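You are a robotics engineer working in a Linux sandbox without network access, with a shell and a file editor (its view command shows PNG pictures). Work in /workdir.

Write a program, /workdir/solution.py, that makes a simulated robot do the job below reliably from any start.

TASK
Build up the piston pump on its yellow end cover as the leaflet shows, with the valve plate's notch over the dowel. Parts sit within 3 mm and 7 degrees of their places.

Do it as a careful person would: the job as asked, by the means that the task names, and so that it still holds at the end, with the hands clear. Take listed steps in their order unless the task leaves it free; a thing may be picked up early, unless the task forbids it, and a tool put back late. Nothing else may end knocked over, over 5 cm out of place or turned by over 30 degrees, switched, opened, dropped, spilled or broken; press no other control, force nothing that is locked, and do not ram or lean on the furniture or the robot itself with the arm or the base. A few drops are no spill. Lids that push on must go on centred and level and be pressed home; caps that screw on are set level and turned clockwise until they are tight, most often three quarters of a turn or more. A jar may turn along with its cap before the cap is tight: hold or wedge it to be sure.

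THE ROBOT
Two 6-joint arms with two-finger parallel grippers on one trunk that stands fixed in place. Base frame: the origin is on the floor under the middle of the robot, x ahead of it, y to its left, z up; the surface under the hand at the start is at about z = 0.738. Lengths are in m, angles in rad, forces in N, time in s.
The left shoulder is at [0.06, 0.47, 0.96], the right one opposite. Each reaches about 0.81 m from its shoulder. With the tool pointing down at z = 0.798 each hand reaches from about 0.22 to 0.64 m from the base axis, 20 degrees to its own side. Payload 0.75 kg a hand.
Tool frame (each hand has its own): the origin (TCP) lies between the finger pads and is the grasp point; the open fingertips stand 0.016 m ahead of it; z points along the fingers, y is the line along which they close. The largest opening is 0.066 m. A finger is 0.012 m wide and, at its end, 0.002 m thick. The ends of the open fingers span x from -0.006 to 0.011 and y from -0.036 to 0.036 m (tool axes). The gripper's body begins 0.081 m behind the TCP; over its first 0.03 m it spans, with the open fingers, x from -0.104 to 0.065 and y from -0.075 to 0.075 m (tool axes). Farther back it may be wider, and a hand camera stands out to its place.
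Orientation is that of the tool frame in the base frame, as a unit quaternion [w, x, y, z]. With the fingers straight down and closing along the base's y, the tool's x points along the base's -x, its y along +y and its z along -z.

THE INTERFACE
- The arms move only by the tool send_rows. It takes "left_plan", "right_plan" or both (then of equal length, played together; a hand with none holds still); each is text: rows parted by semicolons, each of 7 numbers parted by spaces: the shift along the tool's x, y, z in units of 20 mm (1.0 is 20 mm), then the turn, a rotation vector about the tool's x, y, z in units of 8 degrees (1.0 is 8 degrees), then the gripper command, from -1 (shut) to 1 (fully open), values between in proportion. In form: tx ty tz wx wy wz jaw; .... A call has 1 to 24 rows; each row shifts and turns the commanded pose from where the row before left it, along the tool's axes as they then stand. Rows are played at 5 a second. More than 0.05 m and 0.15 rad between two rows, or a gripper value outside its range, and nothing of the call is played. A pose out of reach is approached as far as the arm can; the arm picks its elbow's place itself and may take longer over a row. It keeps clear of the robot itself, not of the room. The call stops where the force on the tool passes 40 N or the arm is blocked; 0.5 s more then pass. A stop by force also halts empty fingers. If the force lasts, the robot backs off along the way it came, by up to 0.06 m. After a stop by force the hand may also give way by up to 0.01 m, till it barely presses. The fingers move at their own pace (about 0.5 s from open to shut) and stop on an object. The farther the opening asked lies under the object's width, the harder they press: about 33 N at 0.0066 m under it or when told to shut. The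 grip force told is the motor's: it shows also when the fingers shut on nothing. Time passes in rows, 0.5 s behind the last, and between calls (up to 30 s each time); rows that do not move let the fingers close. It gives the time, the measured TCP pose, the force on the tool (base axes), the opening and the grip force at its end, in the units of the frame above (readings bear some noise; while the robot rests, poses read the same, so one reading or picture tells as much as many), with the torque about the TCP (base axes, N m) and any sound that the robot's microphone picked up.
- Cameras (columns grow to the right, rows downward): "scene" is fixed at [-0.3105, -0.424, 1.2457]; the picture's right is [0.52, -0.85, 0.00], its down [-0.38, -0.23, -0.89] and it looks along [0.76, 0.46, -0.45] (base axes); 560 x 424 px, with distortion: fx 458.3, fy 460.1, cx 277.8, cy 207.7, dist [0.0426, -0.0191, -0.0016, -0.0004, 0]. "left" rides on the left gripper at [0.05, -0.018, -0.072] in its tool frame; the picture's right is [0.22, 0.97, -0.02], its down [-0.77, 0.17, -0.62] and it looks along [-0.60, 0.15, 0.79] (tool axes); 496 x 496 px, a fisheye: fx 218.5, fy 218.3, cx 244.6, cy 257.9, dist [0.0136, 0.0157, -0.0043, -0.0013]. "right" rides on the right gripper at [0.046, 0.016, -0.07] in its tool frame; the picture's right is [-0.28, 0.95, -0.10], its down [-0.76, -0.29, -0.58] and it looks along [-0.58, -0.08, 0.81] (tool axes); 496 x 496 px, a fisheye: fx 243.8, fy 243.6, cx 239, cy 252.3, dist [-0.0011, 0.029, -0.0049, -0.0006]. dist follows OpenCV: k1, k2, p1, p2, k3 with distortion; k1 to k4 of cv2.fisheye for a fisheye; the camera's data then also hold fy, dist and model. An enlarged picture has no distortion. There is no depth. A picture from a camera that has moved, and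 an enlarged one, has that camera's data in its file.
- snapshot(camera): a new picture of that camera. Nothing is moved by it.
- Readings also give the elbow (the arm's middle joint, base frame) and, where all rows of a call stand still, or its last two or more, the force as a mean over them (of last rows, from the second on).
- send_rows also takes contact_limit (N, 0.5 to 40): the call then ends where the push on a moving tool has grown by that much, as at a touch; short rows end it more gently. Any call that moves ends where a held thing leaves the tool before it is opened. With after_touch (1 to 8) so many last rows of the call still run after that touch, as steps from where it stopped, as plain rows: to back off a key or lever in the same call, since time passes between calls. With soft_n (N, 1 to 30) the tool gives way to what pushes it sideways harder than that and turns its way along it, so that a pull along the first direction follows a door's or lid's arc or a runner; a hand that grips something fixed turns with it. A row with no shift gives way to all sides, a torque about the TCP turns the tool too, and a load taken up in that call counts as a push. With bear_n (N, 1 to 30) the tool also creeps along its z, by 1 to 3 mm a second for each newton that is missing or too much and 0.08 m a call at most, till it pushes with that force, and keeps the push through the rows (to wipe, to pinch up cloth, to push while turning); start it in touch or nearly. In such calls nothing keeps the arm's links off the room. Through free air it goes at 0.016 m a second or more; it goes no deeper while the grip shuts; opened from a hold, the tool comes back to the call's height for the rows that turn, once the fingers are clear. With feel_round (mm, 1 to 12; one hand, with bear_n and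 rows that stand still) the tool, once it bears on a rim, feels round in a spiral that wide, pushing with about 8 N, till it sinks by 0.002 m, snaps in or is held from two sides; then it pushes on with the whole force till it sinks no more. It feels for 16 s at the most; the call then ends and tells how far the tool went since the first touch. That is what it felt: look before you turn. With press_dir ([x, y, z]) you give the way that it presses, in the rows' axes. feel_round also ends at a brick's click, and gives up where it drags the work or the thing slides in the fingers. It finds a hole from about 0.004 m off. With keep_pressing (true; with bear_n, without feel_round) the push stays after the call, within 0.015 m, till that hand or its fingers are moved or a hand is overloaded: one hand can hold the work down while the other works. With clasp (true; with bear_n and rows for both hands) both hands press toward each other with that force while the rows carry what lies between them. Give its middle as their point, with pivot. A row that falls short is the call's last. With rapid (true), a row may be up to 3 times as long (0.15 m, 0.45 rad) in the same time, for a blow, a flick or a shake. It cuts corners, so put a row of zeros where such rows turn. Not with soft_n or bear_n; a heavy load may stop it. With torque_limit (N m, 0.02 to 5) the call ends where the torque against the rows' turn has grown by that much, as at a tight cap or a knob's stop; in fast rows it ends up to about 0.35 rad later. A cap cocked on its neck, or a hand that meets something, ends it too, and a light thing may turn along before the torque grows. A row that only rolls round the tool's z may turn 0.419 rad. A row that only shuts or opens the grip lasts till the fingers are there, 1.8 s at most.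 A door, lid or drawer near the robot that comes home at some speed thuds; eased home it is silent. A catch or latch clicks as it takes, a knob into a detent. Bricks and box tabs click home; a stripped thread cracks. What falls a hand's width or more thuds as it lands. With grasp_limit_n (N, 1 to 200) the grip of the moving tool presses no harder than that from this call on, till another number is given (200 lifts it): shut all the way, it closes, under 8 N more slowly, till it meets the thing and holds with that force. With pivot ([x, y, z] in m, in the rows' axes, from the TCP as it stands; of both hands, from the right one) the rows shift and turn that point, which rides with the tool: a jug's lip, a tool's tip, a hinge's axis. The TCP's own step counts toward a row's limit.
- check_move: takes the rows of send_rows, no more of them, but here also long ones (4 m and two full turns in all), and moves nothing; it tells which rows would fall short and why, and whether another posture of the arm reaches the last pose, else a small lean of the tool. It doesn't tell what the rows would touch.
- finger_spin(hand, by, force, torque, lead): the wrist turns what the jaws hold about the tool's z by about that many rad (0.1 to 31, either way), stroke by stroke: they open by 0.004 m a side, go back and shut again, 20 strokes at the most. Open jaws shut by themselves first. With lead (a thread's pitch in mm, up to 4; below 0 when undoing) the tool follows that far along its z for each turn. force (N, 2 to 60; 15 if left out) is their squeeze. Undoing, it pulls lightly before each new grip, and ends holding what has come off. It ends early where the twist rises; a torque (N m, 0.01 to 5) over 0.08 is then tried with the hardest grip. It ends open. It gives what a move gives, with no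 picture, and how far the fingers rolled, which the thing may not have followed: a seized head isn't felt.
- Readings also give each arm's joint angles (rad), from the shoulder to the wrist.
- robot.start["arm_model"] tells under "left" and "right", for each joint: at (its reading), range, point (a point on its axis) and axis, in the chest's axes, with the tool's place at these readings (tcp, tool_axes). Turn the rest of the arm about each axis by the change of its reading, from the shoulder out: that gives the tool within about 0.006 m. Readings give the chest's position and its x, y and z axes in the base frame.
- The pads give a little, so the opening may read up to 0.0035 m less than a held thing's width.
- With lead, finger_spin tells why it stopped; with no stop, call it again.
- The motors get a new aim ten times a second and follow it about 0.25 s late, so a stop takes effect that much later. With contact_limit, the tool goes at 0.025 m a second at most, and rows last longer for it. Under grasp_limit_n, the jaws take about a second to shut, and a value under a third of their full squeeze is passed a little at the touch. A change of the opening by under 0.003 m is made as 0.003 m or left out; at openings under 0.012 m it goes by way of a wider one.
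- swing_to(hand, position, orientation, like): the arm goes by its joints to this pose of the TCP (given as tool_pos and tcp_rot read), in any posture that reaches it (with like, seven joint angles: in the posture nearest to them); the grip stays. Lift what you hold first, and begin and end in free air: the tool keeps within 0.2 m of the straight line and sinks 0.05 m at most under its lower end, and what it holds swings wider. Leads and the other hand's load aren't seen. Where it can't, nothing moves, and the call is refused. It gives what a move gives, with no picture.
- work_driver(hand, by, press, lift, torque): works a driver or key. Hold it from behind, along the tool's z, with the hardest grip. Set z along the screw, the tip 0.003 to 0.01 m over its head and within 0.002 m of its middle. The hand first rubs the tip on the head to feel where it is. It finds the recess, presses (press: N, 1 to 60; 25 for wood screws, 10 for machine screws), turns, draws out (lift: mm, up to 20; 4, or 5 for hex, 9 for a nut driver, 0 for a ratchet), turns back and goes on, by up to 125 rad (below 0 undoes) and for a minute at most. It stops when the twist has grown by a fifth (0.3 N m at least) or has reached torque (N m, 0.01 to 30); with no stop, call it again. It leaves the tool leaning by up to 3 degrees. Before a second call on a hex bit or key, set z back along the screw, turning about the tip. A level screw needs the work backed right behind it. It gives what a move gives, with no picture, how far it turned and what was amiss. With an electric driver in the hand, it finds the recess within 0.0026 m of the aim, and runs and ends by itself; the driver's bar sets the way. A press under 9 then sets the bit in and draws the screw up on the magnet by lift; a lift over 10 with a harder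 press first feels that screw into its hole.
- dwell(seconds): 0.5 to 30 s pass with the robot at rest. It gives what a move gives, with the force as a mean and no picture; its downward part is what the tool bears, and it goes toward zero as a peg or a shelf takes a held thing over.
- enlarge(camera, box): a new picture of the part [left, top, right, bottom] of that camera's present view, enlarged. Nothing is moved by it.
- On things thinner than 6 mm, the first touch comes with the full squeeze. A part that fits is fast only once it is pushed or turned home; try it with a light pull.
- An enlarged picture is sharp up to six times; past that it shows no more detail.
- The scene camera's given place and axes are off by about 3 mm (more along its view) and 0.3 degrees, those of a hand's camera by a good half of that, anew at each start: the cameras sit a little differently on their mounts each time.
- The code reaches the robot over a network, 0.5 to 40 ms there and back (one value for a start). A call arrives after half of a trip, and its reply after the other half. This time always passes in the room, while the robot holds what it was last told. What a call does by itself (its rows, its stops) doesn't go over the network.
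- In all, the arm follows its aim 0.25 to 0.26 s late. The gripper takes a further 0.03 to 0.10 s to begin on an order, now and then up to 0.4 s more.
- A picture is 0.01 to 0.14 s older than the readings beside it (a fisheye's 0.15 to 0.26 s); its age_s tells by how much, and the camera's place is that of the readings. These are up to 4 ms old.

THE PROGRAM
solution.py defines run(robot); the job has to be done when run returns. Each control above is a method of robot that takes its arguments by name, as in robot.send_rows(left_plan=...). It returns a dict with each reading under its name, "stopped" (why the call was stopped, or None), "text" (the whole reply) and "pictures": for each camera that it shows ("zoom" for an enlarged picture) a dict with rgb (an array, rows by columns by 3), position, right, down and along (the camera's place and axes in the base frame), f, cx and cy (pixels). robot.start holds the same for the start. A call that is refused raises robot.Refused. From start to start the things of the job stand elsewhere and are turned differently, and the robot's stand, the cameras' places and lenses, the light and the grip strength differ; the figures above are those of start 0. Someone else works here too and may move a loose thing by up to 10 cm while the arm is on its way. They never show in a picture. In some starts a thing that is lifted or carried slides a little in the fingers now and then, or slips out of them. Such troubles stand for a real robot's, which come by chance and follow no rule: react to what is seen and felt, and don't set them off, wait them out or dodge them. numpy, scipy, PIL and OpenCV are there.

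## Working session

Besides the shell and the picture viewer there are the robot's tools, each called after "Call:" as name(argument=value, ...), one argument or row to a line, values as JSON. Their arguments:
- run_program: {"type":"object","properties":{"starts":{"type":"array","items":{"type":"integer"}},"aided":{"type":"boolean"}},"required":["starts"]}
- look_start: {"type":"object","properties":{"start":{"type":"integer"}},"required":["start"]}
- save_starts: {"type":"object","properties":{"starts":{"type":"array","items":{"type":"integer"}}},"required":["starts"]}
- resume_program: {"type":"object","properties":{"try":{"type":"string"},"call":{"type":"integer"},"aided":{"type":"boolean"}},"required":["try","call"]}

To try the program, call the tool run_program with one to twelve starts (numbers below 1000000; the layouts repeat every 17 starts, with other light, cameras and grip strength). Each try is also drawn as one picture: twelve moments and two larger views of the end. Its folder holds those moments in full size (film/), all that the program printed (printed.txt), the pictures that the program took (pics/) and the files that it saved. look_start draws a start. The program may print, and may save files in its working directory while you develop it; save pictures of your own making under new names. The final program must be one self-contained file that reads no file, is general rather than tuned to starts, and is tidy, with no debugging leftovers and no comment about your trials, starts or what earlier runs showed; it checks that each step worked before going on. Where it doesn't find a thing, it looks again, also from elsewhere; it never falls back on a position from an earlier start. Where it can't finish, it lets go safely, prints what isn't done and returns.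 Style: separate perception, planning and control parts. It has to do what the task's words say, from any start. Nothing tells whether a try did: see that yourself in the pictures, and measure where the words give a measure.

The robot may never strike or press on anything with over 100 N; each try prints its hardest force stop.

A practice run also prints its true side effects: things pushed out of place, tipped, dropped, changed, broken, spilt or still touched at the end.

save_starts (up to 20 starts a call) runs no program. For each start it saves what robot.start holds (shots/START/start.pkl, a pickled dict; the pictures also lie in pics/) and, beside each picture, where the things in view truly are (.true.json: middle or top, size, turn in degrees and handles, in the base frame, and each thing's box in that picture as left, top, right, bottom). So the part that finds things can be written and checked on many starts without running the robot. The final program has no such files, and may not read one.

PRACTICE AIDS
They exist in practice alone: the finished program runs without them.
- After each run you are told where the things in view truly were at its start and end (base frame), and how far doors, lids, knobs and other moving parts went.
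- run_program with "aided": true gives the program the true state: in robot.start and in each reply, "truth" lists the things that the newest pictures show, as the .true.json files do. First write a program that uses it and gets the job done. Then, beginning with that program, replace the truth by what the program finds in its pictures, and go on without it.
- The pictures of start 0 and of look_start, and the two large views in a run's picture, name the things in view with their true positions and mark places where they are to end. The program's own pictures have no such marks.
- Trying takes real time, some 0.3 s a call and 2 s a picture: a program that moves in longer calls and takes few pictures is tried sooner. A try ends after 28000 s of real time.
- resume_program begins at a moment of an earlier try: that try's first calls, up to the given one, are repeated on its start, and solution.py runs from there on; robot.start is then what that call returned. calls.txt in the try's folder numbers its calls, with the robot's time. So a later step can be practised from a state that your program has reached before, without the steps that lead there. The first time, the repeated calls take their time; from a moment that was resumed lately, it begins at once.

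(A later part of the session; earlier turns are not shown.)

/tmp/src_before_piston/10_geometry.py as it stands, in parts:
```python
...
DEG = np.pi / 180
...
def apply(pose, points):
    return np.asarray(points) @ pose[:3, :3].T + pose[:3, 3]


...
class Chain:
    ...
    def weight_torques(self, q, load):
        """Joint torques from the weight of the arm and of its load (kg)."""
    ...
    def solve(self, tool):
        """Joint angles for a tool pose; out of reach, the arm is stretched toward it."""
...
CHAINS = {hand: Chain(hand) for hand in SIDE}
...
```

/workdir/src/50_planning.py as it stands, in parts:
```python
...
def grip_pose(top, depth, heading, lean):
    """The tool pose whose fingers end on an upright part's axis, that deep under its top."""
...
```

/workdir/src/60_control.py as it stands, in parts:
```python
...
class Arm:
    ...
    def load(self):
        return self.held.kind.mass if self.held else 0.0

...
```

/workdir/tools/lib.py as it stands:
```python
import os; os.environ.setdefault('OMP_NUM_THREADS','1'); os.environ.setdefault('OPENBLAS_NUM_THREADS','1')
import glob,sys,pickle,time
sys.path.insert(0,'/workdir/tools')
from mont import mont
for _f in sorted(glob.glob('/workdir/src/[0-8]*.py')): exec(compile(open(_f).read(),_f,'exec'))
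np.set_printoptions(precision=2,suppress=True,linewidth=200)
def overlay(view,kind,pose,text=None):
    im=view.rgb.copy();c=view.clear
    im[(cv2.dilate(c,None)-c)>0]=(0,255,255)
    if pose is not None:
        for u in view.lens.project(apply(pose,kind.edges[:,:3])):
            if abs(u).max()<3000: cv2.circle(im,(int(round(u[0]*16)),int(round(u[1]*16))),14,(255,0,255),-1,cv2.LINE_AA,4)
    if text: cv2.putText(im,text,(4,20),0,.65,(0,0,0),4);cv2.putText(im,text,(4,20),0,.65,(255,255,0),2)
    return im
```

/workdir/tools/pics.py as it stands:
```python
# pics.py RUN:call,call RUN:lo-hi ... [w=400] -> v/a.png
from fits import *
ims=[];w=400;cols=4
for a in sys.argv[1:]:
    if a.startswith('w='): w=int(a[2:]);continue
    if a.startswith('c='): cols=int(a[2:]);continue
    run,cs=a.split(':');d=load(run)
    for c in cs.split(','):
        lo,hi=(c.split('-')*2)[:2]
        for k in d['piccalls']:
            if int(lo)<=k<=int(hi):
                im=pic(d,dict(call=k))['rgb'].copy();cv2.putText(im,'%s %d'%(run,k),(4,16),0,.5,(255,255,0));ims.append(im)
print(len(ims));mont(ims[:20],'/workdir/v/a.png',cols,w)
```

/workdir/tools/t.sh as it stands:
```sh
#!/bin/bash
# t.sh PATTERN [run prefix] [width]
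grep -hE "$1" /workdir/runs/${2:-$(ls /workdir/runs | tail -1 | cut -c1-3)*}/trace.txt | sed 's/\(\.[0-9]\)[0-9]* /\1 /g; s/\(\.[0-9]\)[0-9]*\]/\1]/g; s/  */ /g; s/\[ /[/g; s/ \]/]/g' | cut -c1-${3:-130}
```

View /workdir/runs/040_start0/film.png

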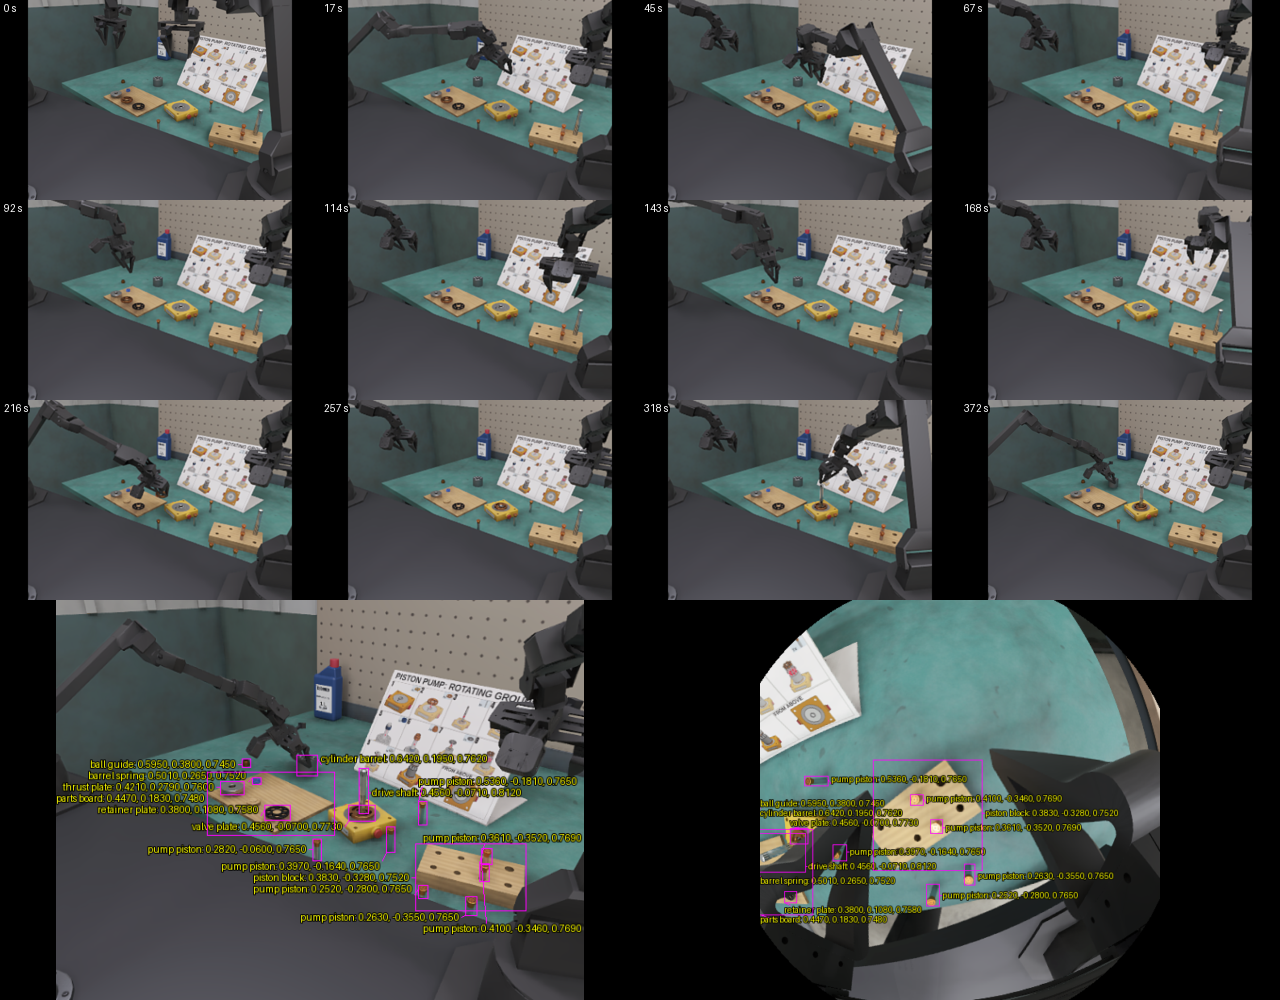

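```bash
cd /workdir; tools/t.sh . 040_start5 150 | awk '$1>=250 && $1<=272' | grep -v fit
```

```text
 250 303/285 follow [475.3 -0.0 924.9] [-2.0 -0.9 2.9]
 252 304/286 HELD cylinder barrel True [-0.4 -0.7 -0.1] [-0.1 0.0 0.2] tilt 0.9 M 0.13
 253 305/287 step [0.2 0.9 -0.9] [-0.7 -0.9 -0.0] f -7.6
 254 306/288 step [0.4 0.8 0.7] [-0.7 -1.0 0.0] f -6.0
 255 307/289 step [-1.4 -1.0 -2.2] [-0.2 -0.3 0.2] f -7.1
 256 308/290 step [1.3 0.6 1.] [-0.2 -0.1 0.2] f -5.5
 257 309/292 step [-0.6 -1.4 -0.1] [-0.4 -0.9 0.0] f -9.3
 258 310/293 step [-0.3 0.7 -1.5] [-0.3 -0.2 0.2] f -7.3
 259 311/294 step [-0.6 0.7 0.3] [-0.3 -0.1 0.3] f -6.6
 260 312/295 step [-0.3 0.4 0.6] [-0.2 0.0 0.3] f -6.4
 261 313/296 step [0.1 0.1 0.8] [-0.1 0.3 0.3] f -5.8
 262 314/297 step [-0.3 1.0 -0.9] [-0.1 0.3 0.2] f -6.4
 263 315/298 step [-0.6 1.3 -0.0] [-0.0 0.5 0.3] f -5.5
 264 316/299 step [1.0 -0.3 3.9] [0.1 1.1 0.4] f -4.5
 265 318/301 step [1.0 -0.2 4.7] [0.1 1.0 0.4] f -4.8
 266 319/303 step [1.0 -0.5 4.7] [0.0 0.9 0.4] f -7.1
 267 320/304 step [0.8 -0.2 2.0] [-0. 0.8 0.3] f -6.6
 268 321/305 step [-0.0 -0.3 2.8] [-0.1 0.2 -0.1] f -7.4
 269 322/306 step [-0.5 -0.1 1.5] [-0.1 0.1 -0.0] f -7.1
 270 323/307 step [-0.5 -0.1 3.0] [-0.1 0.1 -0.0] f -5.6
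 271 325/308 step [0.3 -0.5 3.8] [-0.0 0.2 -0.0] f -4.9
 271 325/308 LOWER 0.6 f -6.4 -> -4.9
 272 327/311 step [-0.2 0.3 2.1] [0.1 0.8 -0.1] f -2.9
```

```bash
cd /workdir; cat tools/truth.py | head -20; cat > /tmp/a.py <<'E'
from tools.lib import *
c=CHAINS['left']
for r in (0.6,0.64,0.68,0.72,0.76):
    print(r,[ '%d:%.1f'%(l,c.weight_torques(c.solve(grip_pose(np.array([.06+r,.47,.782]),.02,0,l*DEG)),.5)[1])+('!' if c.solve(grip_pose(np.array([.06+r,.47,.782]),.02,0,l*DEG))[4]<.25 else '') for l in (20,30,39,49,56,62,70)])
E
python3 /tmp/a.py; tools/t.sh . 040_start15 150 | awk '/CHECKPOINT valve/{f=1} f' | grep -v "fit l end\|follow" | head -60
```

```text
import json,pickle,numpy as np
def truth(s):
    out=[]
    for c in ('scene','left','right'):
        for t in json.load(open(f'/workdir/shots/{s}/pics/000_{c}.true.json'))['things']:
            if not any(o['name']==t['name'] and o.get('centre')==t.get('centre') for o in out): out.append(t)
    return out
if __name__=='__main__':
  for s in range(20):
    T=truth(s); d=pickle.load(open(f'/workdir/shots/{s}/start.pkl','rb'))
    p=d['pictures']['scene']
    print(s,'cam',p['position'],p['along'],p['f'],'L',d['left_tool_pos'],'R',d['right_tool_pos'],len(T))
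    print('   ','; '.join(f"{t['name'].split()[-1] if 'plate' not in t['name'] else t['name'].split()[0]} {t['centre'][0]:.2f},{t['centre'][1]:.2f},{t['foot_top_z'][0]:.3f}"+(f" y{t['yaw']:.0f}" if t['name'] in('valve plate','pump end cover','parts board') else '')+(f" T{t['tilt']}" if t['tilt'] else '') for t in T if 'piston' not in t['name']))
0.6 ['20:11.1', '30:10.8', '39:10.5!', '49:10.3!', '56:10.2', '62:10.1', '70:10.1']
0.64 ['20:11.9', '30:11.6', '39:11.3!', '49:11.1!', '56:10.9', '62:10.9', '70:10.9']
0.68 ['20:12.7', '30:12.4', '39:12.1', '49:11.8!', '56:11.7!', '62:11.6', '70:11.6']
0.72 ['20:12.8', '30:13.0', '39:12.9', '49:12.6!', '56:12.5!', '62:12.4!', '70:12.3']
0.76 ['20:12.8', '30:13.0', '39:13.3', '49:13.3', '56:13.2!', '62:13.1!', '70:13.0!']
 129 127/125 CHECKPOINT valve plate
 129 127/125 PICK valve plate [347.4 32.6 755.5] right lean 27 head 94 -> 66 cost 1.9 real 125 cpu 11
 131 137/132 open 66.0 -> 66.0
 133 138/133 fit r valve plate q0.8 [-0.8 -0.6 -1.3] [-0.2 -0.1 0.0]
 133 138/133 rec valve plate [346.9 32.8 754.5] -37.9 dz -0.1
 134 139/134 open 66.0 -> 66.0
 137 141/135 fit r valve plate q0.8 [0.2 -0. -0.0] [-0.1 -0.1 0.0]
 137 141/135 rec valve plate [347.1 32.7 754.6] -37.9 dz -0.0
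 138 142/136 step [-0.2 -0.0 0.3] [-0.1 0.1 0.0] f 2.4
 139 143/137 step [0.3 0.0 0.9] [-0.2 0.1 0.2] f 2.4
 140 144/137 step [0.4 -0.0 1.4] [-0.3 0.1 0.2] f 1.4
 141 145/138 step [-0.2 0.2 0.1] [-0.2 0.1 0.4] f 1.0
 142 146/139 step [-0.7 0.4 -0.1] [-0.1 0.2 0.2] f 2.5
 143 147/139 step [-1.4 -0.0 -1.3] [-0. 0.2 -0.0] f 2.5
 143 147/139 LOWER -1.5 f 1.0 -> 2.5
 144 149/142 open 55.0 -> 57.2
 145 150/144 open 0.0 -> 56.8
 146 152/146 step [-1.0 -1.2 -2.8] [0.5 -0.3 -0.2] f -4.9
 147 155/148 step [-0.2 -1.4 -3.8] [0.4 -0.4 -0.0] f -4.5
 152 160/155 fit r valve plate q0.9 [-1.1 0.9 2.4] [0.4 -0.3 0.1]
 152 160/155 HELD valve plate True [-0.4 0.1 -0.4] [2.4 -0.1 -1.4] tilt 0.4 M 0.08
 153 160/156 fit r end cover q1.0 [0.2 -0.2 -0.6] [0.1 -0.0 -0.0]
 153 160/156 rec end cover [502.0 -88.9 760.9] -66.5 dz 0.1
 157 164/160 fit r valve plate q0.9 [0.0 0.0 0.0] [-0.3 -0.0 0.]
 157 164/160 HELD valve plate True [0.1 -0.2 0.0] [0.0 0.0 -0.0] tilt 0.5 M 0.07
 158 165/161 step [-0.5 -0.5 -1.4] [0.2 -0.5 0.5] f 0.8
 159 166/162 step [-0.1 -0.1 -0.3] [0.1 -0.3 0.6] f 1.3
 160 167/163 step [-0.0 0.0 0.2] [0.1 -0.3 0.5] f 0.9
 161 168/164 step [1.2 1.1 1.7] [-0.0 0.1 0.4] f 1.2
 162 169/165 step [0.9 1.1 0.8] [-0.1 0.3 0.4] f 0.5
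 163 170/167 step [-0.6 -0.4 -0.9] [-0.0 -0.0 -0.0] f -4.3
 164 172/168 step [-0.7 0.3 1.1] [0.1 0.0 0.4] f 0.9
 165 173/169 step [-0.5 0.3 -0.3] [0.2 0.1 0.3] f 1.3
 166 174/170 step [0.6 0.2 -0.0] [0.1 0.3 0.3] f 0.4
 167 175/171 step [0.6 -0.3 0.1] [0.1 0.0 0.0] f 2.2
 168 176/172 step [1.1 -0.2 0.8] [0.0 0.0 0.1] f 1.3
 169 178/173 step [1.8 0.3 2.7] [0.0 0.1 0.1] f 3.8
 170 179/175 step [4.1 1.6 3.5] [-0.5 1.2 0.3] f 5.8
 171 180/177 step [4.1 1.6 5.1] [-0.6 1.3 0.2] f 8.6
 171 180/177 LOWER 4.1 f 2.2 -> 8.6
 172 182/179 step [0.8 0.2 0.8] [-0.1 0.1 -0.2] f -4.4
 173 183/180 INSERT valve plate False
 178 188/186 fit r valve plate q0.9 [-0.0 -0.0 -0.0] [0.2 0.0 -0.0]
 178 188/186 HELD valve plate True [-0.0 0.2 -0.0] [-0.0 -0.0 0.0] tilt 0.3 M 0.09
 179 188/186 fit r end cover q1.0 [-0.0 -0.0 0.0] [0.0 -0.0 -0.0]
 179 188/186 rec end cover [501.9 -88.8 760.9] -66.5 dz 0.1
 182 191/189 fit r valve plate q0.9 [0.0 0.0 0.0] [-0.2 -0.0 -0.]
 182 191/189 HELD valve plate True [0.0 -0.1 0.0] [0.0 0.0 -0.0] tilt 0.5 M 0.06
 183 192/191 step [-0.5 0.9 -0.5] [0.1 -0.2 -0.] f 2.2
 184 193/192 step [-0.7 1.2 -0.] [0.3 -0.1 -0.3] f 1.6
 185 194/192 step [-0.2 0.2 0.4] [0.3 -0.1 -0.3] f 1.6
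 186 195/193 step [0.0 -0.6 -0.6] [0.3 -0.2 -0.4] f 1.2
 187 196/195 step [0.1 -0.3 0.6] [0.3 -0.1 -0.3] f 2.0
 188 198/196 step [1.2 0.6 3.7] [0.2 0.2 -0.3] f 5.9
 189 199/198 step [1.7 1.2 5.2] [0.2 0.3 -0.4] f 6.2
 190 200/200 step [1.9 1.3 6.6] [0.2 0.4 -0.5] f 7.7
 190 200/200 LOWER 4.2 f 1.2 -> 7.7
 191 202/202 step [0.4 -0.5 0.5] [-0.2 0.1 -0.2] f -4.5
 192 203/204 INSERT valve plate False
 197 208/210 fit r valve plate q1.0 [-0.0 -0.0 -0.0] [0.1 0.0 0.0]
```

```bash
cd /workdir; for s in 0 3 5 6 8 9 11 12 14 15 16; do echo -n "$s: "; tools/t.sh "PICK|LOWER|HELD|SITS|CHECKPOINT" 040_start$s 150 | awk '/CHECKPOINT drive/{exit} /PICK/{printf "%s %s | ",$9,$11} /LOWER/{printf "L %s (%s>%s) ",$4,$6,$8} /HELD/&&!h{h=1;printf "held %s %s %s | ",$10,$11,$12} /SITS/{printf "%s %s %s %s",$6,$7,$8,$9}'; echo; done; cat > /tmp/a.py <<'E'
from tools.lib import *
L=pickle.load(open('runs/040_start15/log.pkl','rb'))
for e in L['log']:
    if e['t']=='send' and 142<=e['call']<=147: print(e['call'],apply(e['tool'],[0,0,.012])*1e3)
E
python3 /tmp/a.py; python3 tools/pics.py 040_start15:152,153,157 w=420 c=3
```

```text
0: left 33 | L -0.8 (2.2>0.5) held [-0.4 0.0 -0.3] | L -0.3 (1.3>0.3) L 0.2 (0.3>0.3) [0.1 0.4 -0.1] -0.9
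3: left 27 | L -0.5 (1.9>1.8) held [0.4 0.5 -0.7] | L 1.0 (1.2>10.3) L 1.5 (10.3>8.3) [0.2 -0.2 -0.1] -0.3
5: left 33 | L 0.2 (2.2>2.4) held [0.5 0.1 -1.1] | L 0.6 (1.3>7.6) L 1.1 (7.6>8.1) [0.2 -0.2 -0.] 0.1
6: left 33 | L -0.5 (2.7>2.7) held [-0.1 -0.3 -1.1] | L 0.1 (0.0>0.8) L 0.6 (0.8>0.8) [0.5 -0.1 -0.3] -0.2
8: left 39 | L 0.5 (2.0>2.1) held [-0.4 -0.1 -0.2] | L 1.1 (-0.2>4.5) L 0.8 (4.5>5.1) [0.3 -0.0 0.] -0.4
9: left 39 | L -0.5 (1.8>2.2) held [0.1 -0.0 -0.0] | L 0.4 (2.2>1.0) L -0.1 (1.0>4.1) [-0.0 -0.4 -0.1] -0.1
11: left 33 | L -1.2 (2.6>1.6) held [0.0 0.1 -0.0] | L -0.0 (1.5>0.8) L 0.5 (0.8>0.8) [0.0 -0.4 0.1] 0.2
12: left 33 | L 0.7 (1.4>0.8) held [0.4 -0.0 -2.8] | L 1.5 (1.2>7.7) L 1.8 (7.7>10.1) [-0.2 -0.0 -0.2] 0.0
14: left 27 | L -0.3 (0.8>1.3) held [-2.0 0.0 0.5] | L -0.1 (1.5>2.2) L 0.4 (2.2>2.2) [0.5 -0.0 -0.2] -0.1
15: right 27 | L -1.5 (1.0>2.5) held [2.4 -0.1 -1.4] | L 4.1 (2.2>8.6) L 4.2 (1.2>7.7) L 4.1 (0.2>8.1) 
16: left 39 | L -0.5 (2.0>1.9) held [0.7 0.1 -1.1] | L -0.5 (1.6>1.5) L 0.0 (1.5>1.5) [-0.2 -0.3 -0.0] 0.2
142 [346.57  30.64 754.53]
143 [345.91  30.11 750.54]
144 [345.22  28.16 748.46]
145 [345.23  28.07 748.46]
146 [344.24  26.8  755.46]
147 [344.99  26.62 764.46]
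3
```

```bash
cd /workdir; cat tools/fits.py; tools/t.sh . 040_start5 150 | awk '/CHECKPOINT piston/{f=1} f' | grep -v "bear\|step" | sed '/Traceback/,$d' | tail -22
```

```text
from lib import *
from PIL import Image
KINDS={k.name:k for k in list(globals().values()) if isinstance(k,Kind)}
KINDS.update({'rotor%d'%i:k for i,k in enumerate(ROTORS)})
def load(run):
    run=glob.glob(f'/workdir/runs/{run}')[0];d=pickle.load(open(run+'/log.pkl','rb'));d['run']=run;return d
def pic(d,p):
    if 'files' not in d:
        F=sorted((f for f in glob.glob(d['run']+'/pics/*.png') if '/000_' not in f),key=lambda f:int(f.split('/')[-1].split('_')[0]))
        C=d.get('piccalls') or [x['pic']['call'] for x in d['log'] if x['t']=='view'];d['files']=dict(zip(C[::-1],F[::-1]))
    return dict(p,rgb=np.array(Image.open(d['files'][p['call']]).convert('RGB')))
def view(d,e):
    v=[x for x in d['log'] if x['t']=='view' and x['pic']['call']==e['pic']['call']][0]
    V=View(pic(d,v['pic']),Stance(v['hand'],v['joints'],v['load']),v['mount'],v['op'],v.get('plane',inverse(v['cam'])@upright(v['table']*UP)))
    if 'clear' in e: V.clear=cv2.imdecode(e['clear'],0)
    return V
if __name__=='__main__':
    ims=[]
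    for run in sys.argv[1].split(','):
        d=load(run);sel=sys.argv[2]
        for e in d['log']:
            if e['t']=='fit' and eval(sel,dict(c=e['pic']['call'],q=e['q'] or 0,k=e['kind'],tilt=e['tilt']/DEG)):
                ims.append(overlay(view(d,e),KINDS[e['kind']],e['pose'],'%s %d %s %.2f'%(run.split('start')[-1],e['pic']['call'],e['kind'],e['q'] or 0)))
    print(len(ims));mont(ims[:20],'/workdir/v/a.png',4 if len(ims)<=12 else 5,400 if len(ims)<=12 else 330)
 488 591/615 open 12.0 -> 14.0
 489 592/616 open 0.0 -> 13.7
 494 600/624 follow [522.1 -251.9 866.3] [-0.9 -0.7 0.7]
 495 603/627 follow [471.2 -57.6 954.4] [2.6 -3.2 1.3]
 497 604/628 fit r piston q0.9 [-0.4 0.1 0.0] [-0. 0. -0.]
 497 604/628 HELD piston True [-0. -0. -0.] [-0.0 -0.4 -0.0] tilt 0.8 M 0.02
 498 604/629 fit r end cover q0.8 [0.5 -0.2 0.2] [0.1 -0.0 -0.0]
 498 604/629 rec end cover [478.4 -8.2 766.0] -80.5 dz 0.2
 499 604/629 fit r retainer plate q0.9 [0.9 0.8 -0.3] [-0.0 0.1 -0.5]
 499 604/629 ROTOR right True [1. 0.0 77.1] 176.0
 500 605/631 follow [477.4 -35.5 950.2] [1.5 -1.8 1.9]
 502 606/632 fit r piston q0.9 [0.1 -0.0 0.0] [-0.0 0. -0.]
 502 606/632 HELD piston True [-0. -0. -0.] [0.0 0.1 -0.0] tilt 0.5 M 0.09
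 517 622/653 open 50.0 -> 56.8
 518 623/658 STEADY -104 68 [3.9 -2. 10.5 -0.1 0.0 -0.2]
 529 632/702 PRESS left 20.7 force 16.6/16.0 [0.0 1.2 21.8]
 533 639/747 follow [477.3 -34.3 950.1] [2.2 -0.9 -2.3]
 533 639/747 INSERT piston False
 534 640/754 follow [471.4 -58.1 954.2] [0.9 -0.8 -1.6]
 537 641/762 fit r piston q0.4 [-3.2 -0.9 -0.1] [0.0 0. 0.]
 537 641/762 HELD piston False [0. 0. 0.] [0. 0. 0.] tilt 0.1 M 0.11
 537 641/762 TROUBLE the piston cannot be made out in the fingers
```

```bash
cd /workdir; tools/t.sh . 040_start11 150 | awk '/CHECKPOINT retainer/{f=1} f' | grep -v "follow" | sed '/Traceback/,$d' | tail -48
```

```text
 437 512/524 fit cylinder barrel None
 440 515/527 fit l retainer plate q0.9 [-0.0 0.0 0.1] [0.1 -0.3 -0.0]
 440 515/527 HELD retainer plate True [0.2 -0.1 0.2] [0.0 0.0 -0.1] tilt 1.1 M 0.09
 441 516/529 step [-0.7 -2.2 0.8] [-0.2 -0.1 0.2] f -0.3
 442 517/530 step [0.7 0.1 -0.8] [-0.1 0.2 0.2] f 0.8
 443 518/531 step [1.1 0.5 0.5] [0.0 0.3 0.3] f 0.4
 444 519/532 step [1.0 1.2 -0.3] [0.4 0.2 0.0] f 2.0
 445 520/533 step [-0.3 -0.6 0.3] [0.0 -0.1 0.2] f -4.1
 446 522/534 step [-0.7 0.0 1.7] [0.3 0.3 0.0] f -0.9
 447 523/536 step [-1.7 -0.0 0.8] [-0.1 -0.0 0.0] f 0.0
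 448 524/537 step [-0.3 0.1 0.3] [-0.1 -0.1 -0.0] f 0.1
 449 525/538 step [-0.0 -0.2 0.2] [-0.1 -0.2 -0.0] f 0.1
 450 526/539 step [1.0 -1.5 1.9] [0.0 0.4 -0.0] f 1.8
 451 527/541 step [1.3 -1.2 2.8] [0.0 0.5 0.0] f 1.9
 452 529/542 step [1.4 -1.7 2.4] [0.0 0.5 -0.] f 1.2
 453 530/543 step [1.2 -1.5 1.9] [0.0 0.4 -0.0] f 0.7
 454 531/544 step [2.2 -0.6 2.7] [0.0 0.4 -0.0] f 1.2
 455 532/546 step [1.9 -1.0 3.1] [0.3 0.4 -0.1] f 1.3
 456 534/547 step [1.6 -0.5 1.3] [0.3 0.2 -0.2] f 0.7
 457 535/548 step [2.0 -0.7 3.0] [0.3 0.2 -0.1] f 0.2
 458 536/550 step [2.8 -1.0 2.0] [0.4 0.4 -0.4] f 1.6
 458 536/550 LOWER -1.2 f 0.1 -> 1.6
 459 538/553 step [2.5 -1.4 2.9] [0.5 0.5 -0.5] f 2.1
 460 540/555 step [2.2 -1.6 1.9] [0.4 0.5 -0.5] f 2.0
 461 542/559 step [3.2 -2.2 6.2] [0.5 0.9 -0.5] f 4.6
 462 544/564 step [3.4 -2.6 7.6] [0.6 1.1 -0.3] f 6.0
 463 546/571 step [3.4 -2.8 8.7] [0.6 1.3 -0.4] f 8.0
 463 546/571 LOWER 7.8 f 1.6 -> 8.0
 463 546/571 INSERT retainer plate True
 464 548/577 open 66.0 -> 65.8
 467 552/580 open 66.0 -> 65.8
 470 554/581 fit l end cover q0.9 [-0.1 -0.1 0.4] [-0.0 -0.0 -0.0]
 470 554/581 rec end cover [468.5 -36.7 775.2] -89.5 dz 0.1
 471 554/582 fit l drive shaft q0.9 [0.9 1.4 -0.0] [-0.2 0.1 0.]
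 471 554/582 rec drive shaft [470.9 -37.9 882.6] -89.4 dz 0.1
 472 554/583 fit cylinder barrel None
 473 554/583 fit retainer plate None
 474 554/584 fit l retainer plate q0.3 [-1.3 -0.9 -2.0] [0.2 0.0 3.6]
 475 554/585 fit l retainer plate q0.4 [-4.2 0.9 2.6] [0.2 -0.0 8.5]
 476 554/585 fit l retainer plate q0.3 [-4.1 0.3 2.2] [-0.1 0.1 4.2]
 477 554/586 fit l retainer plate q0.2 [1. -2.7 2.3] [-0.1 0.0 -5.1]
 478 554/587 fit l retainer plate q0.2 [-1.0 -3.2 -1.1] [0.0 -0.1 -5.0]
 478 554/587 SITS retainer plate None 
 478 554/587 CHECKPOINT piston
 479 557/589 open 66.0 -> 65.8
 482 559/590 fit l retainer plate q0.3 [0.0 -1.6 -1.4] [-0.6 0.2 7.4]
 482 559/590 ROTOR left False [2.4 -1.2 77.] -88.6
 482 559/590 TROUBLE the retainer plate cannot be made out on the pump
```

```bash
cd /workdir; python3 tools/pics.py 040_start5:502,537 040_start11:440,470,473,482 w=420 c=3; tools/t.sh . 040_start5 150 | awk '$1>=514 && $1<=533' 
```

```text
6
 514 619/645 step [0.2 -0.8 -0.2] [-0.4 0.2 -0.] f 0.0
 515 620/646 step [-0.2 0.4 1.6] [-0.4 0.4 -0.0] f 1.2
 516 621/647 step [-0.3 0.4 0.6] [-0.5 0.4 -0.2] f 1.2
 517 622/653 open 50.0 -> 56.8
 518 623/658 bear l 8.0 839.1 [0.1 0.1 -0.1] 10.5
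 518 623/658 STEADY -104 68 [3.9 -2. 10.5 -0.1 0.0 -0.2]
 519 624/664 bear r 0.0 907.4 [-2.0 -0.4 4.6] -0.7
 520 625/669 bear r 2.6 903.6 [-2.5 0. 1.1] 7.8
 521 625/674 bear r 3.2 903.3 [-1.3 1.4 4.6] 9.4
 522 626/678 bear r 5.8 903.2 [-0.3 2.1 4.7] 12.8
 523 627/682 bear r 8.5 903.1 [-0.2 2.1 4.8] 14.7
 524 628/685 bear r 11.3 902.7 [0.1 2.4 4.4] 17.4
 525 628/689 bear r 13.8 888.7 [-0.9 -2.1 -9.1] 14.9
 526 630/693 bear r 8.7 888.0 [-0.3 0.5 4.3] 17.7
 527 630/696 bear r 11.1 887.9 [-0.2 0.9 4.8] 19.6
 528 631/698 bear r 13.9 887.8 [-0.2 1.0 4.8] 22.1
 529 632/702 bear r 0.0 888.9 [0.3 0.1 1.1] 2.6
 529 632/702 PRESS left 20.7 force 16.6/16.0 [0.0 1.2 21.8]
 530 634/715 step [1. 2.3 2.1] [0.3 -0.0 -0.3] f -0.8
 531 635/726 step [-0.5 0.3 -2.1] [0.5 -0.3 -0.4] f -2.8
 532 637/739 step [-0.8 -1.4 -4.9] [0.5 -0.4 -0.4] f -3.0
 533 639/747 follow [477.3 -34.3 950.1] [2.2 -0.9 -2.3]
 533 639/747 INSERT piston False
```

View /workdir/v/a.png

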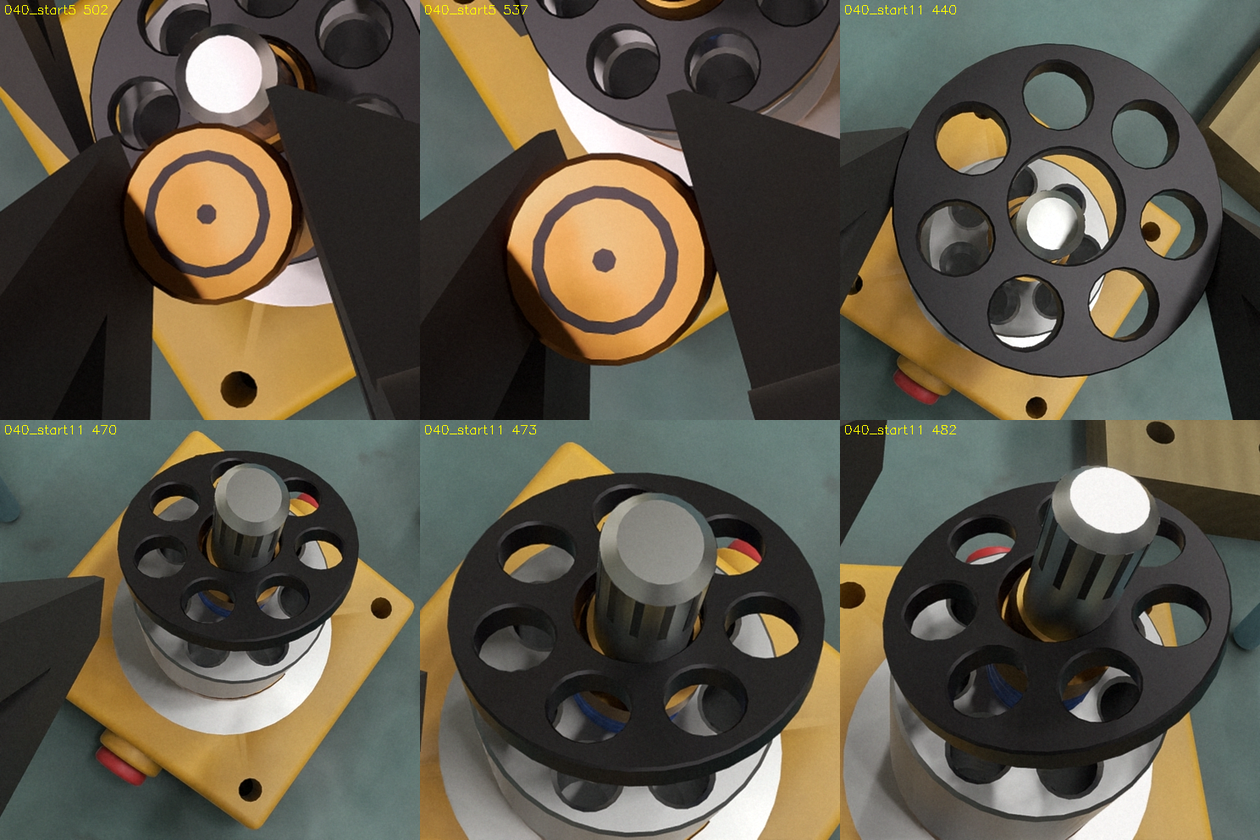

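```bash
cd /workdir; cat > tools/pp.py <<'E'
import sys,re,glob
for run in sys.argv[1:]:
  for f in sorted(glob.glob(f'/workdir/runs/{run}/trace.txt')):
    print(f.split('/')[-2],end='');seq=[];on=False
    for l in open(f):
        w=re.sub(r'[\[\]]',' ',l).split()
        if len(w)<3: continue
        if w[2]=='PICK':
            on=w[3]=='piston'
            if on: print('\n',w[0],'l'+w[w.index('lean')+1],end=' ')
        if not on: continue
        if w[2]=='bear' and w[3]=='r': seq.append((float(w[4]),float(w[5]),float(w[6]),float(w[7])))
        if w[2]=='PRESS':
            left=float(w[4]);seq=seq[:-1]
            if seq: z0=seq[-1][1]-left;print('<'+' '.join('%.0f:%.0f'%(s[0],s[1]-z0) for s in seq)+'>',end=' ')
            seq=[]
        if w[2]=='SITS': print('S',w[4] if w[4]=='None' else '%.1f'%float(w[6]),end=' ')
        if w[2]=='TROUBLE': print('TROUBLE',seq and ['%.0f:%.0f'%(s[0],s[1]-seq[0][1]) for s in seq],end=' ')
    print()
E
python3 tools/pp.py 040_start3 040_start8 040_start9 040_start12 040_start14
```

```text
040_start3
 519 l33 <0:40 2:35 2:30 2:27 3:22 3:16 2:12 3:10 4:9 7:9 10:-1> <0:16 3:13 4:10 5:7 6:4 7:2 8:1 11:1 13:1 14:1 16:1 18:1 20:1> S None 
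 623 l33 <0:40 3:34 2:32 4:28 4:23 4:19 5:14 5:10 5:4 5:-1> <0:18 3:13 3:11 5:10 7:9 9:7 11:6 13:4 15:3 17:1 19:1> S -0.3 
 730 l33 <0:42 3:34 1:33 4:27 3:21 3:17 3:11 3:10 5:10 7:9 10:9 12:-0> <0:19 4:15 4:13 6:12 8:9 10:9 12:8 14:7 17:1 16:1 18:1 20:1> S None 
 828 l33 <0:41 3:34 1:33 4:31 5:26 5:22 6:17 6:11 6:10 8:10 10:9 13:0 10:-1> <0:16 3:14 4:13 7:13 9:12 12:11 14:11 17:11 19:11> S 8.8 <0:14 2:10 3:8 4:4 5:2 7:1 9:1 10:1 12:1 14:1 16:1 18:1 20:1 21:1 23:0 25:0> S -2.8 
 954 l33 <0:41 2:34 1:33 4:29 4:23 3:19 4:14 4:10 4:9 7:8 9:8 12:-2> <0:16 3:12 4:9 5:6 6:4 8:1 9:1 11:1 13:1 15:1 17:1 19:1> S -0.7 
 1052 l33 <0:40 2:34 2:33 4:29 4:23 4:17 4:13 4:10 5:9 7:8 10:-2> <0:16 4:13 4:9 5:7 7:4 8:1 9:1 11:1 13:1 15:1 16:1 18:1 20:1> S -1.2 
 1149 l39 <0:40 3:33 2:33 5:30 6:25 5:19 5:14 5:10 6:9 8:9 10:-2> <0:17 3:13 4:9 4:6 6:2 6:1 8:1 10:1 13:1 15:1 17:1 19:1> S -1.3 
040_start8
 511 l39 <0:43 3:33 1:32 3:25 2:20 2:15 2:10 2:5 2:0 2:-2> <0:16 3:8 1:4 2:0 3:0> S -0.9 
 594 l39 <0:42 3:33 1:33 4:29 4:24 4:19 4:13 4:9 4:8 6:2 6:-2> <0:16 4:10 3:6 3:2 4:0> S -0.7 
 687 l39 <0:41 3:36 3:36 6:35 8:35 10:34 13:32 14:28 15:-2> TROUBLE ['0:0', '2:-1', '5:-1', '8:-1', '10:-6', '10:-8'] 
040_start9
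 458 l27 <0:42 4:33 2:33 4:29 5:24 5:19 5:13 4:9 5:8 7:1 6:-2> <0:16 3:12 4:10 6:8 8:6 9:1 9:-0> S -0.6 
 543 l33 <0:40 3:33 2:30 3:23 2:19 2:14 2:9 2:8 5:8 7:-0> <0:18 3:12 3:9 4:7 5:3 6:2 8:-0> S -6.2 
 632 l27 <0:42 3:33 1:32 3:25 2:20 2:16 2:11 2:9 4:8 6:4 7:-2> <0:16 3:11 3:7 3:3 4:-0> S None 
 732 l27 <0:42 3:36 3:36 6:36 8:35 11:33 12:12 3:3 1:1 3:-2> <0:17 3:14 4:13 6:12 9:11 11:10 13:10 15:8 18:8 20:7> S 7.1 <0:12 3:7 3:5 4:1 5:-0> S -0.9 
 863 l27 <0:41 4:33 2:32 4:25 3:21 3:16 3:11 4:8 4:3 4:-1> <0:15 3:11 4:6 4:1 4:0 5:-0> S None 
 958 l27 <0:41 3:33 2:33 4:30 5:26 6:20 5:15 5:11 5:8 7:-0> <0:17 3:12 3:9 4:6 5:2 6:-0> S None 
 1072 l33 <0:40 3:33 2:31 3:27 4:21 3:15 2:11 3:9 5:8 7:-1> <0:16 3:13 4:10 5:7 6:2 6:0> S None 
040_start12
 550 l33 <0:41 3:33 1:31 3:22 1:21 2:14 2:9 2:8 4:8 6:-4> <0:12 2:9 3:3 2:1 4:0 5:0 7:0 8:0 10:0 11:0 13:0 14:-0> S -1.5 
 648 l33 <0:42 3:35 2:33 4:28 4:24 4:18 4:13 4:9 4:6 5:-0 5:-3> <0:16 3:10 2:6 3:3 4:0 6:0 7:0 8:0 10:0 11:0 13:0 14:0 16:-0> S -1.0 
 745 l33 <0:42 3:34 1:33 4:28 4:24 4:19 4:14 4:11 5:10 7:9 9:0 8:-2> <0:16 3:12 4:10 5:10 8:9 10:8 12:6 14:5 16:3 18:1 20:0> S -4.1 
 847 l33 <0:38 2:33 2:30 2:25 2:19 2:16 3:11 3:10 6:9 8:9 10:1 9:0 10:-2> <0:16 3:12 4:9 5:8 7:7 9:6 11:6 14:4 16:4 18:4> S -1.9 
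 941 l33 <0:38 2:37 4:36 7:36 10:36 12:36 15:35> <0:41 4:33 2:32 4:29 5:23 5:17 4:11 4:8 5:8 8:8 10:-1> <0:19 3:13 3:12 5:11 7:11 10:10 12:10 15:9 17:9 20:8> S -2.0 
 1056 l33 <0:40 2:37 3:36 6:36 8:36 11:35 13:35 16:34> <0:43 3:41 5:40 7:39 9:39 12:39 15:38> <0:40 2:40 4:39 7:39 10:39 12:38 15:38> TROUBLE [] 
040_start14
 446 l33 <0:40 3:33 2:29 2:23 2:18 2:14 3:9 2:5 3:-1> <0:18 3:13 3:7 2:4 3:3 6:3 8:3 11:3 14:3 16:3 19:2> S None 
 544 l33 <0:38 2:33 2:30 3:26 4:20 3:16 4:11 4:9 5:9 8:2 7:-1> <0:17 3:15 4:12 6:12 9:11 11:10 13:9 15:9 18:3 17:3> S -1.0 
 637 l33 <0:42 3:34 2:33 4:30 5:25 4:19 4:14 4:11 6:11 8:11 11:11 13:10> <0:29 3:28 5:28 8:28 10:28 13:28 16:28 18:28> S 25.5 <0:33 4:28 4:28 6:28 9:28 12:27 14:28 17:27 20:27 23:27> S 24.7 <0:29 2:28 4:28 7:28 10:27 12:27 15:27 18:27 20:27 23:27 26:27 28:27> S 24.7 
 808 l33 <0:44 4:37 3:37 6:36 8:36 11:36 13:35 16:34> <0:40 3:37 4:37 6:36 9:36 12:36 14:35> <0:40 2:37 3:36 6:36 8:35 11:34 13:34 16:33> TROUBLE [] 
```

```bash
cd /workdir; tools/t.sh "SITS piston" 040_start9; tools/t.sh "SITS piston" 040_start12;  tools/t.sh "SITS piston" 040_start14; tools/t.sh . 040_start9 | awk '$1>=715 && $1<=732' | grep -v "bear\|step"
```

```text
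 536 635/849 SITS piston [-0.5 0.0 -0.6] -0.0
 620 717/1111 SITS piston [2.2 -1.9 -6.2] 0.0
 714 804/1381 SITS piston None 
 827 917/1720 SITS piston [0.4 -0.2 7.0] 0.0
 851 937/1824 SITS piston [1.0 -0.3 -0.9] -0.0
 946 1025/2069 SITS piston None 
1060 1136/2361 SITS piston None 
1153 1223/2636 SITS piston None 
 634 727/930 SITS piston [-0.4 -0.1 -1.4] 0.0
 733 823/1234 SITS piston [0.7 0.2 -1.0] 0.0
 835 926/1481 SITS piston [1.7 -2.6 -4.0] 0.0
 929 1017/1725 SITS piston [1.2 -3.3 -1.8] 0.0
1044 1128/2101 SITS piston [2.1 -2.9 -2.0] -0.0
 531 602/743 SITS piston None 
 625 695/1031 SITS piston [0.4 0.8 -0.9] -0.0
 717 784/1278 SITS piston [2.8 2.2 25.5] 0.0
 749 810/1371 SITS piston [3.4 3.3 24.7] 0.0
 790 843/1504 SITS piston [4.1 3.4 24.7] 0.0
 715 806/1382 follow [467.6 -35.6 841.5] [0.2 1.2 0.6]
 716 808/1389 open 50.0 -> 56.8
 719 812/1406 open 66.0 -> 66.0
 720 812/1406 fit l retainer plate q0.9 [0.0 -0.4 0.7] [0.7 -0.6 3.7]
 720 812/1406 ROTOR left True [0.1 -1.5 76.7] 57.1
 721 814/1407 follow [467.9 -35.9 841.5] [0.0 0.0 -0.9]
 722 816/1413 open 50.0 -> 56.8
 725 819/1429 open 66.0 -> 66.0
 726 819/1429 fit l retainer plate q0.9 [0.1 -0.1 0.5] [0.4 -0.6 2.2]
 726 819/1429 ROTOR left True [0.2 -1.7 76.7] 32.4
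 727 822/1430 follow [468.1 -36.1 841.5] [1.1 0.7 -0.9]
 728 823/1435 open 50.0 -> 56.8
 731 827/1449 open 66.0 -> 66.0
 732 827/1450 fit l retainer plate q0.9 [-0.1 0.3 0.2] [0.1 0.5 3.0]
 732 827/1450 ROTOR left True [0.0 -1.4 76.7] 8.5
 732 827/1451 PICK piston [465.1 -257.3 792.7] right lean 27 head 63 -> 80 cost 0.2 real 1451 cpu 29
```

```bash
cd /workdir; cd tools; python3 fits.py 040_start9,040_start12,040_start14 'k=="piston" and c in (620,707,939,929,1044,524,717,790)' ; cp ../v/a.png ../v/b.png; python3 fits.py 040_start12,040_start14 'k.startswith("rotor") and (930<c<941 or 790<c<809)'
```

```text
8
4
```

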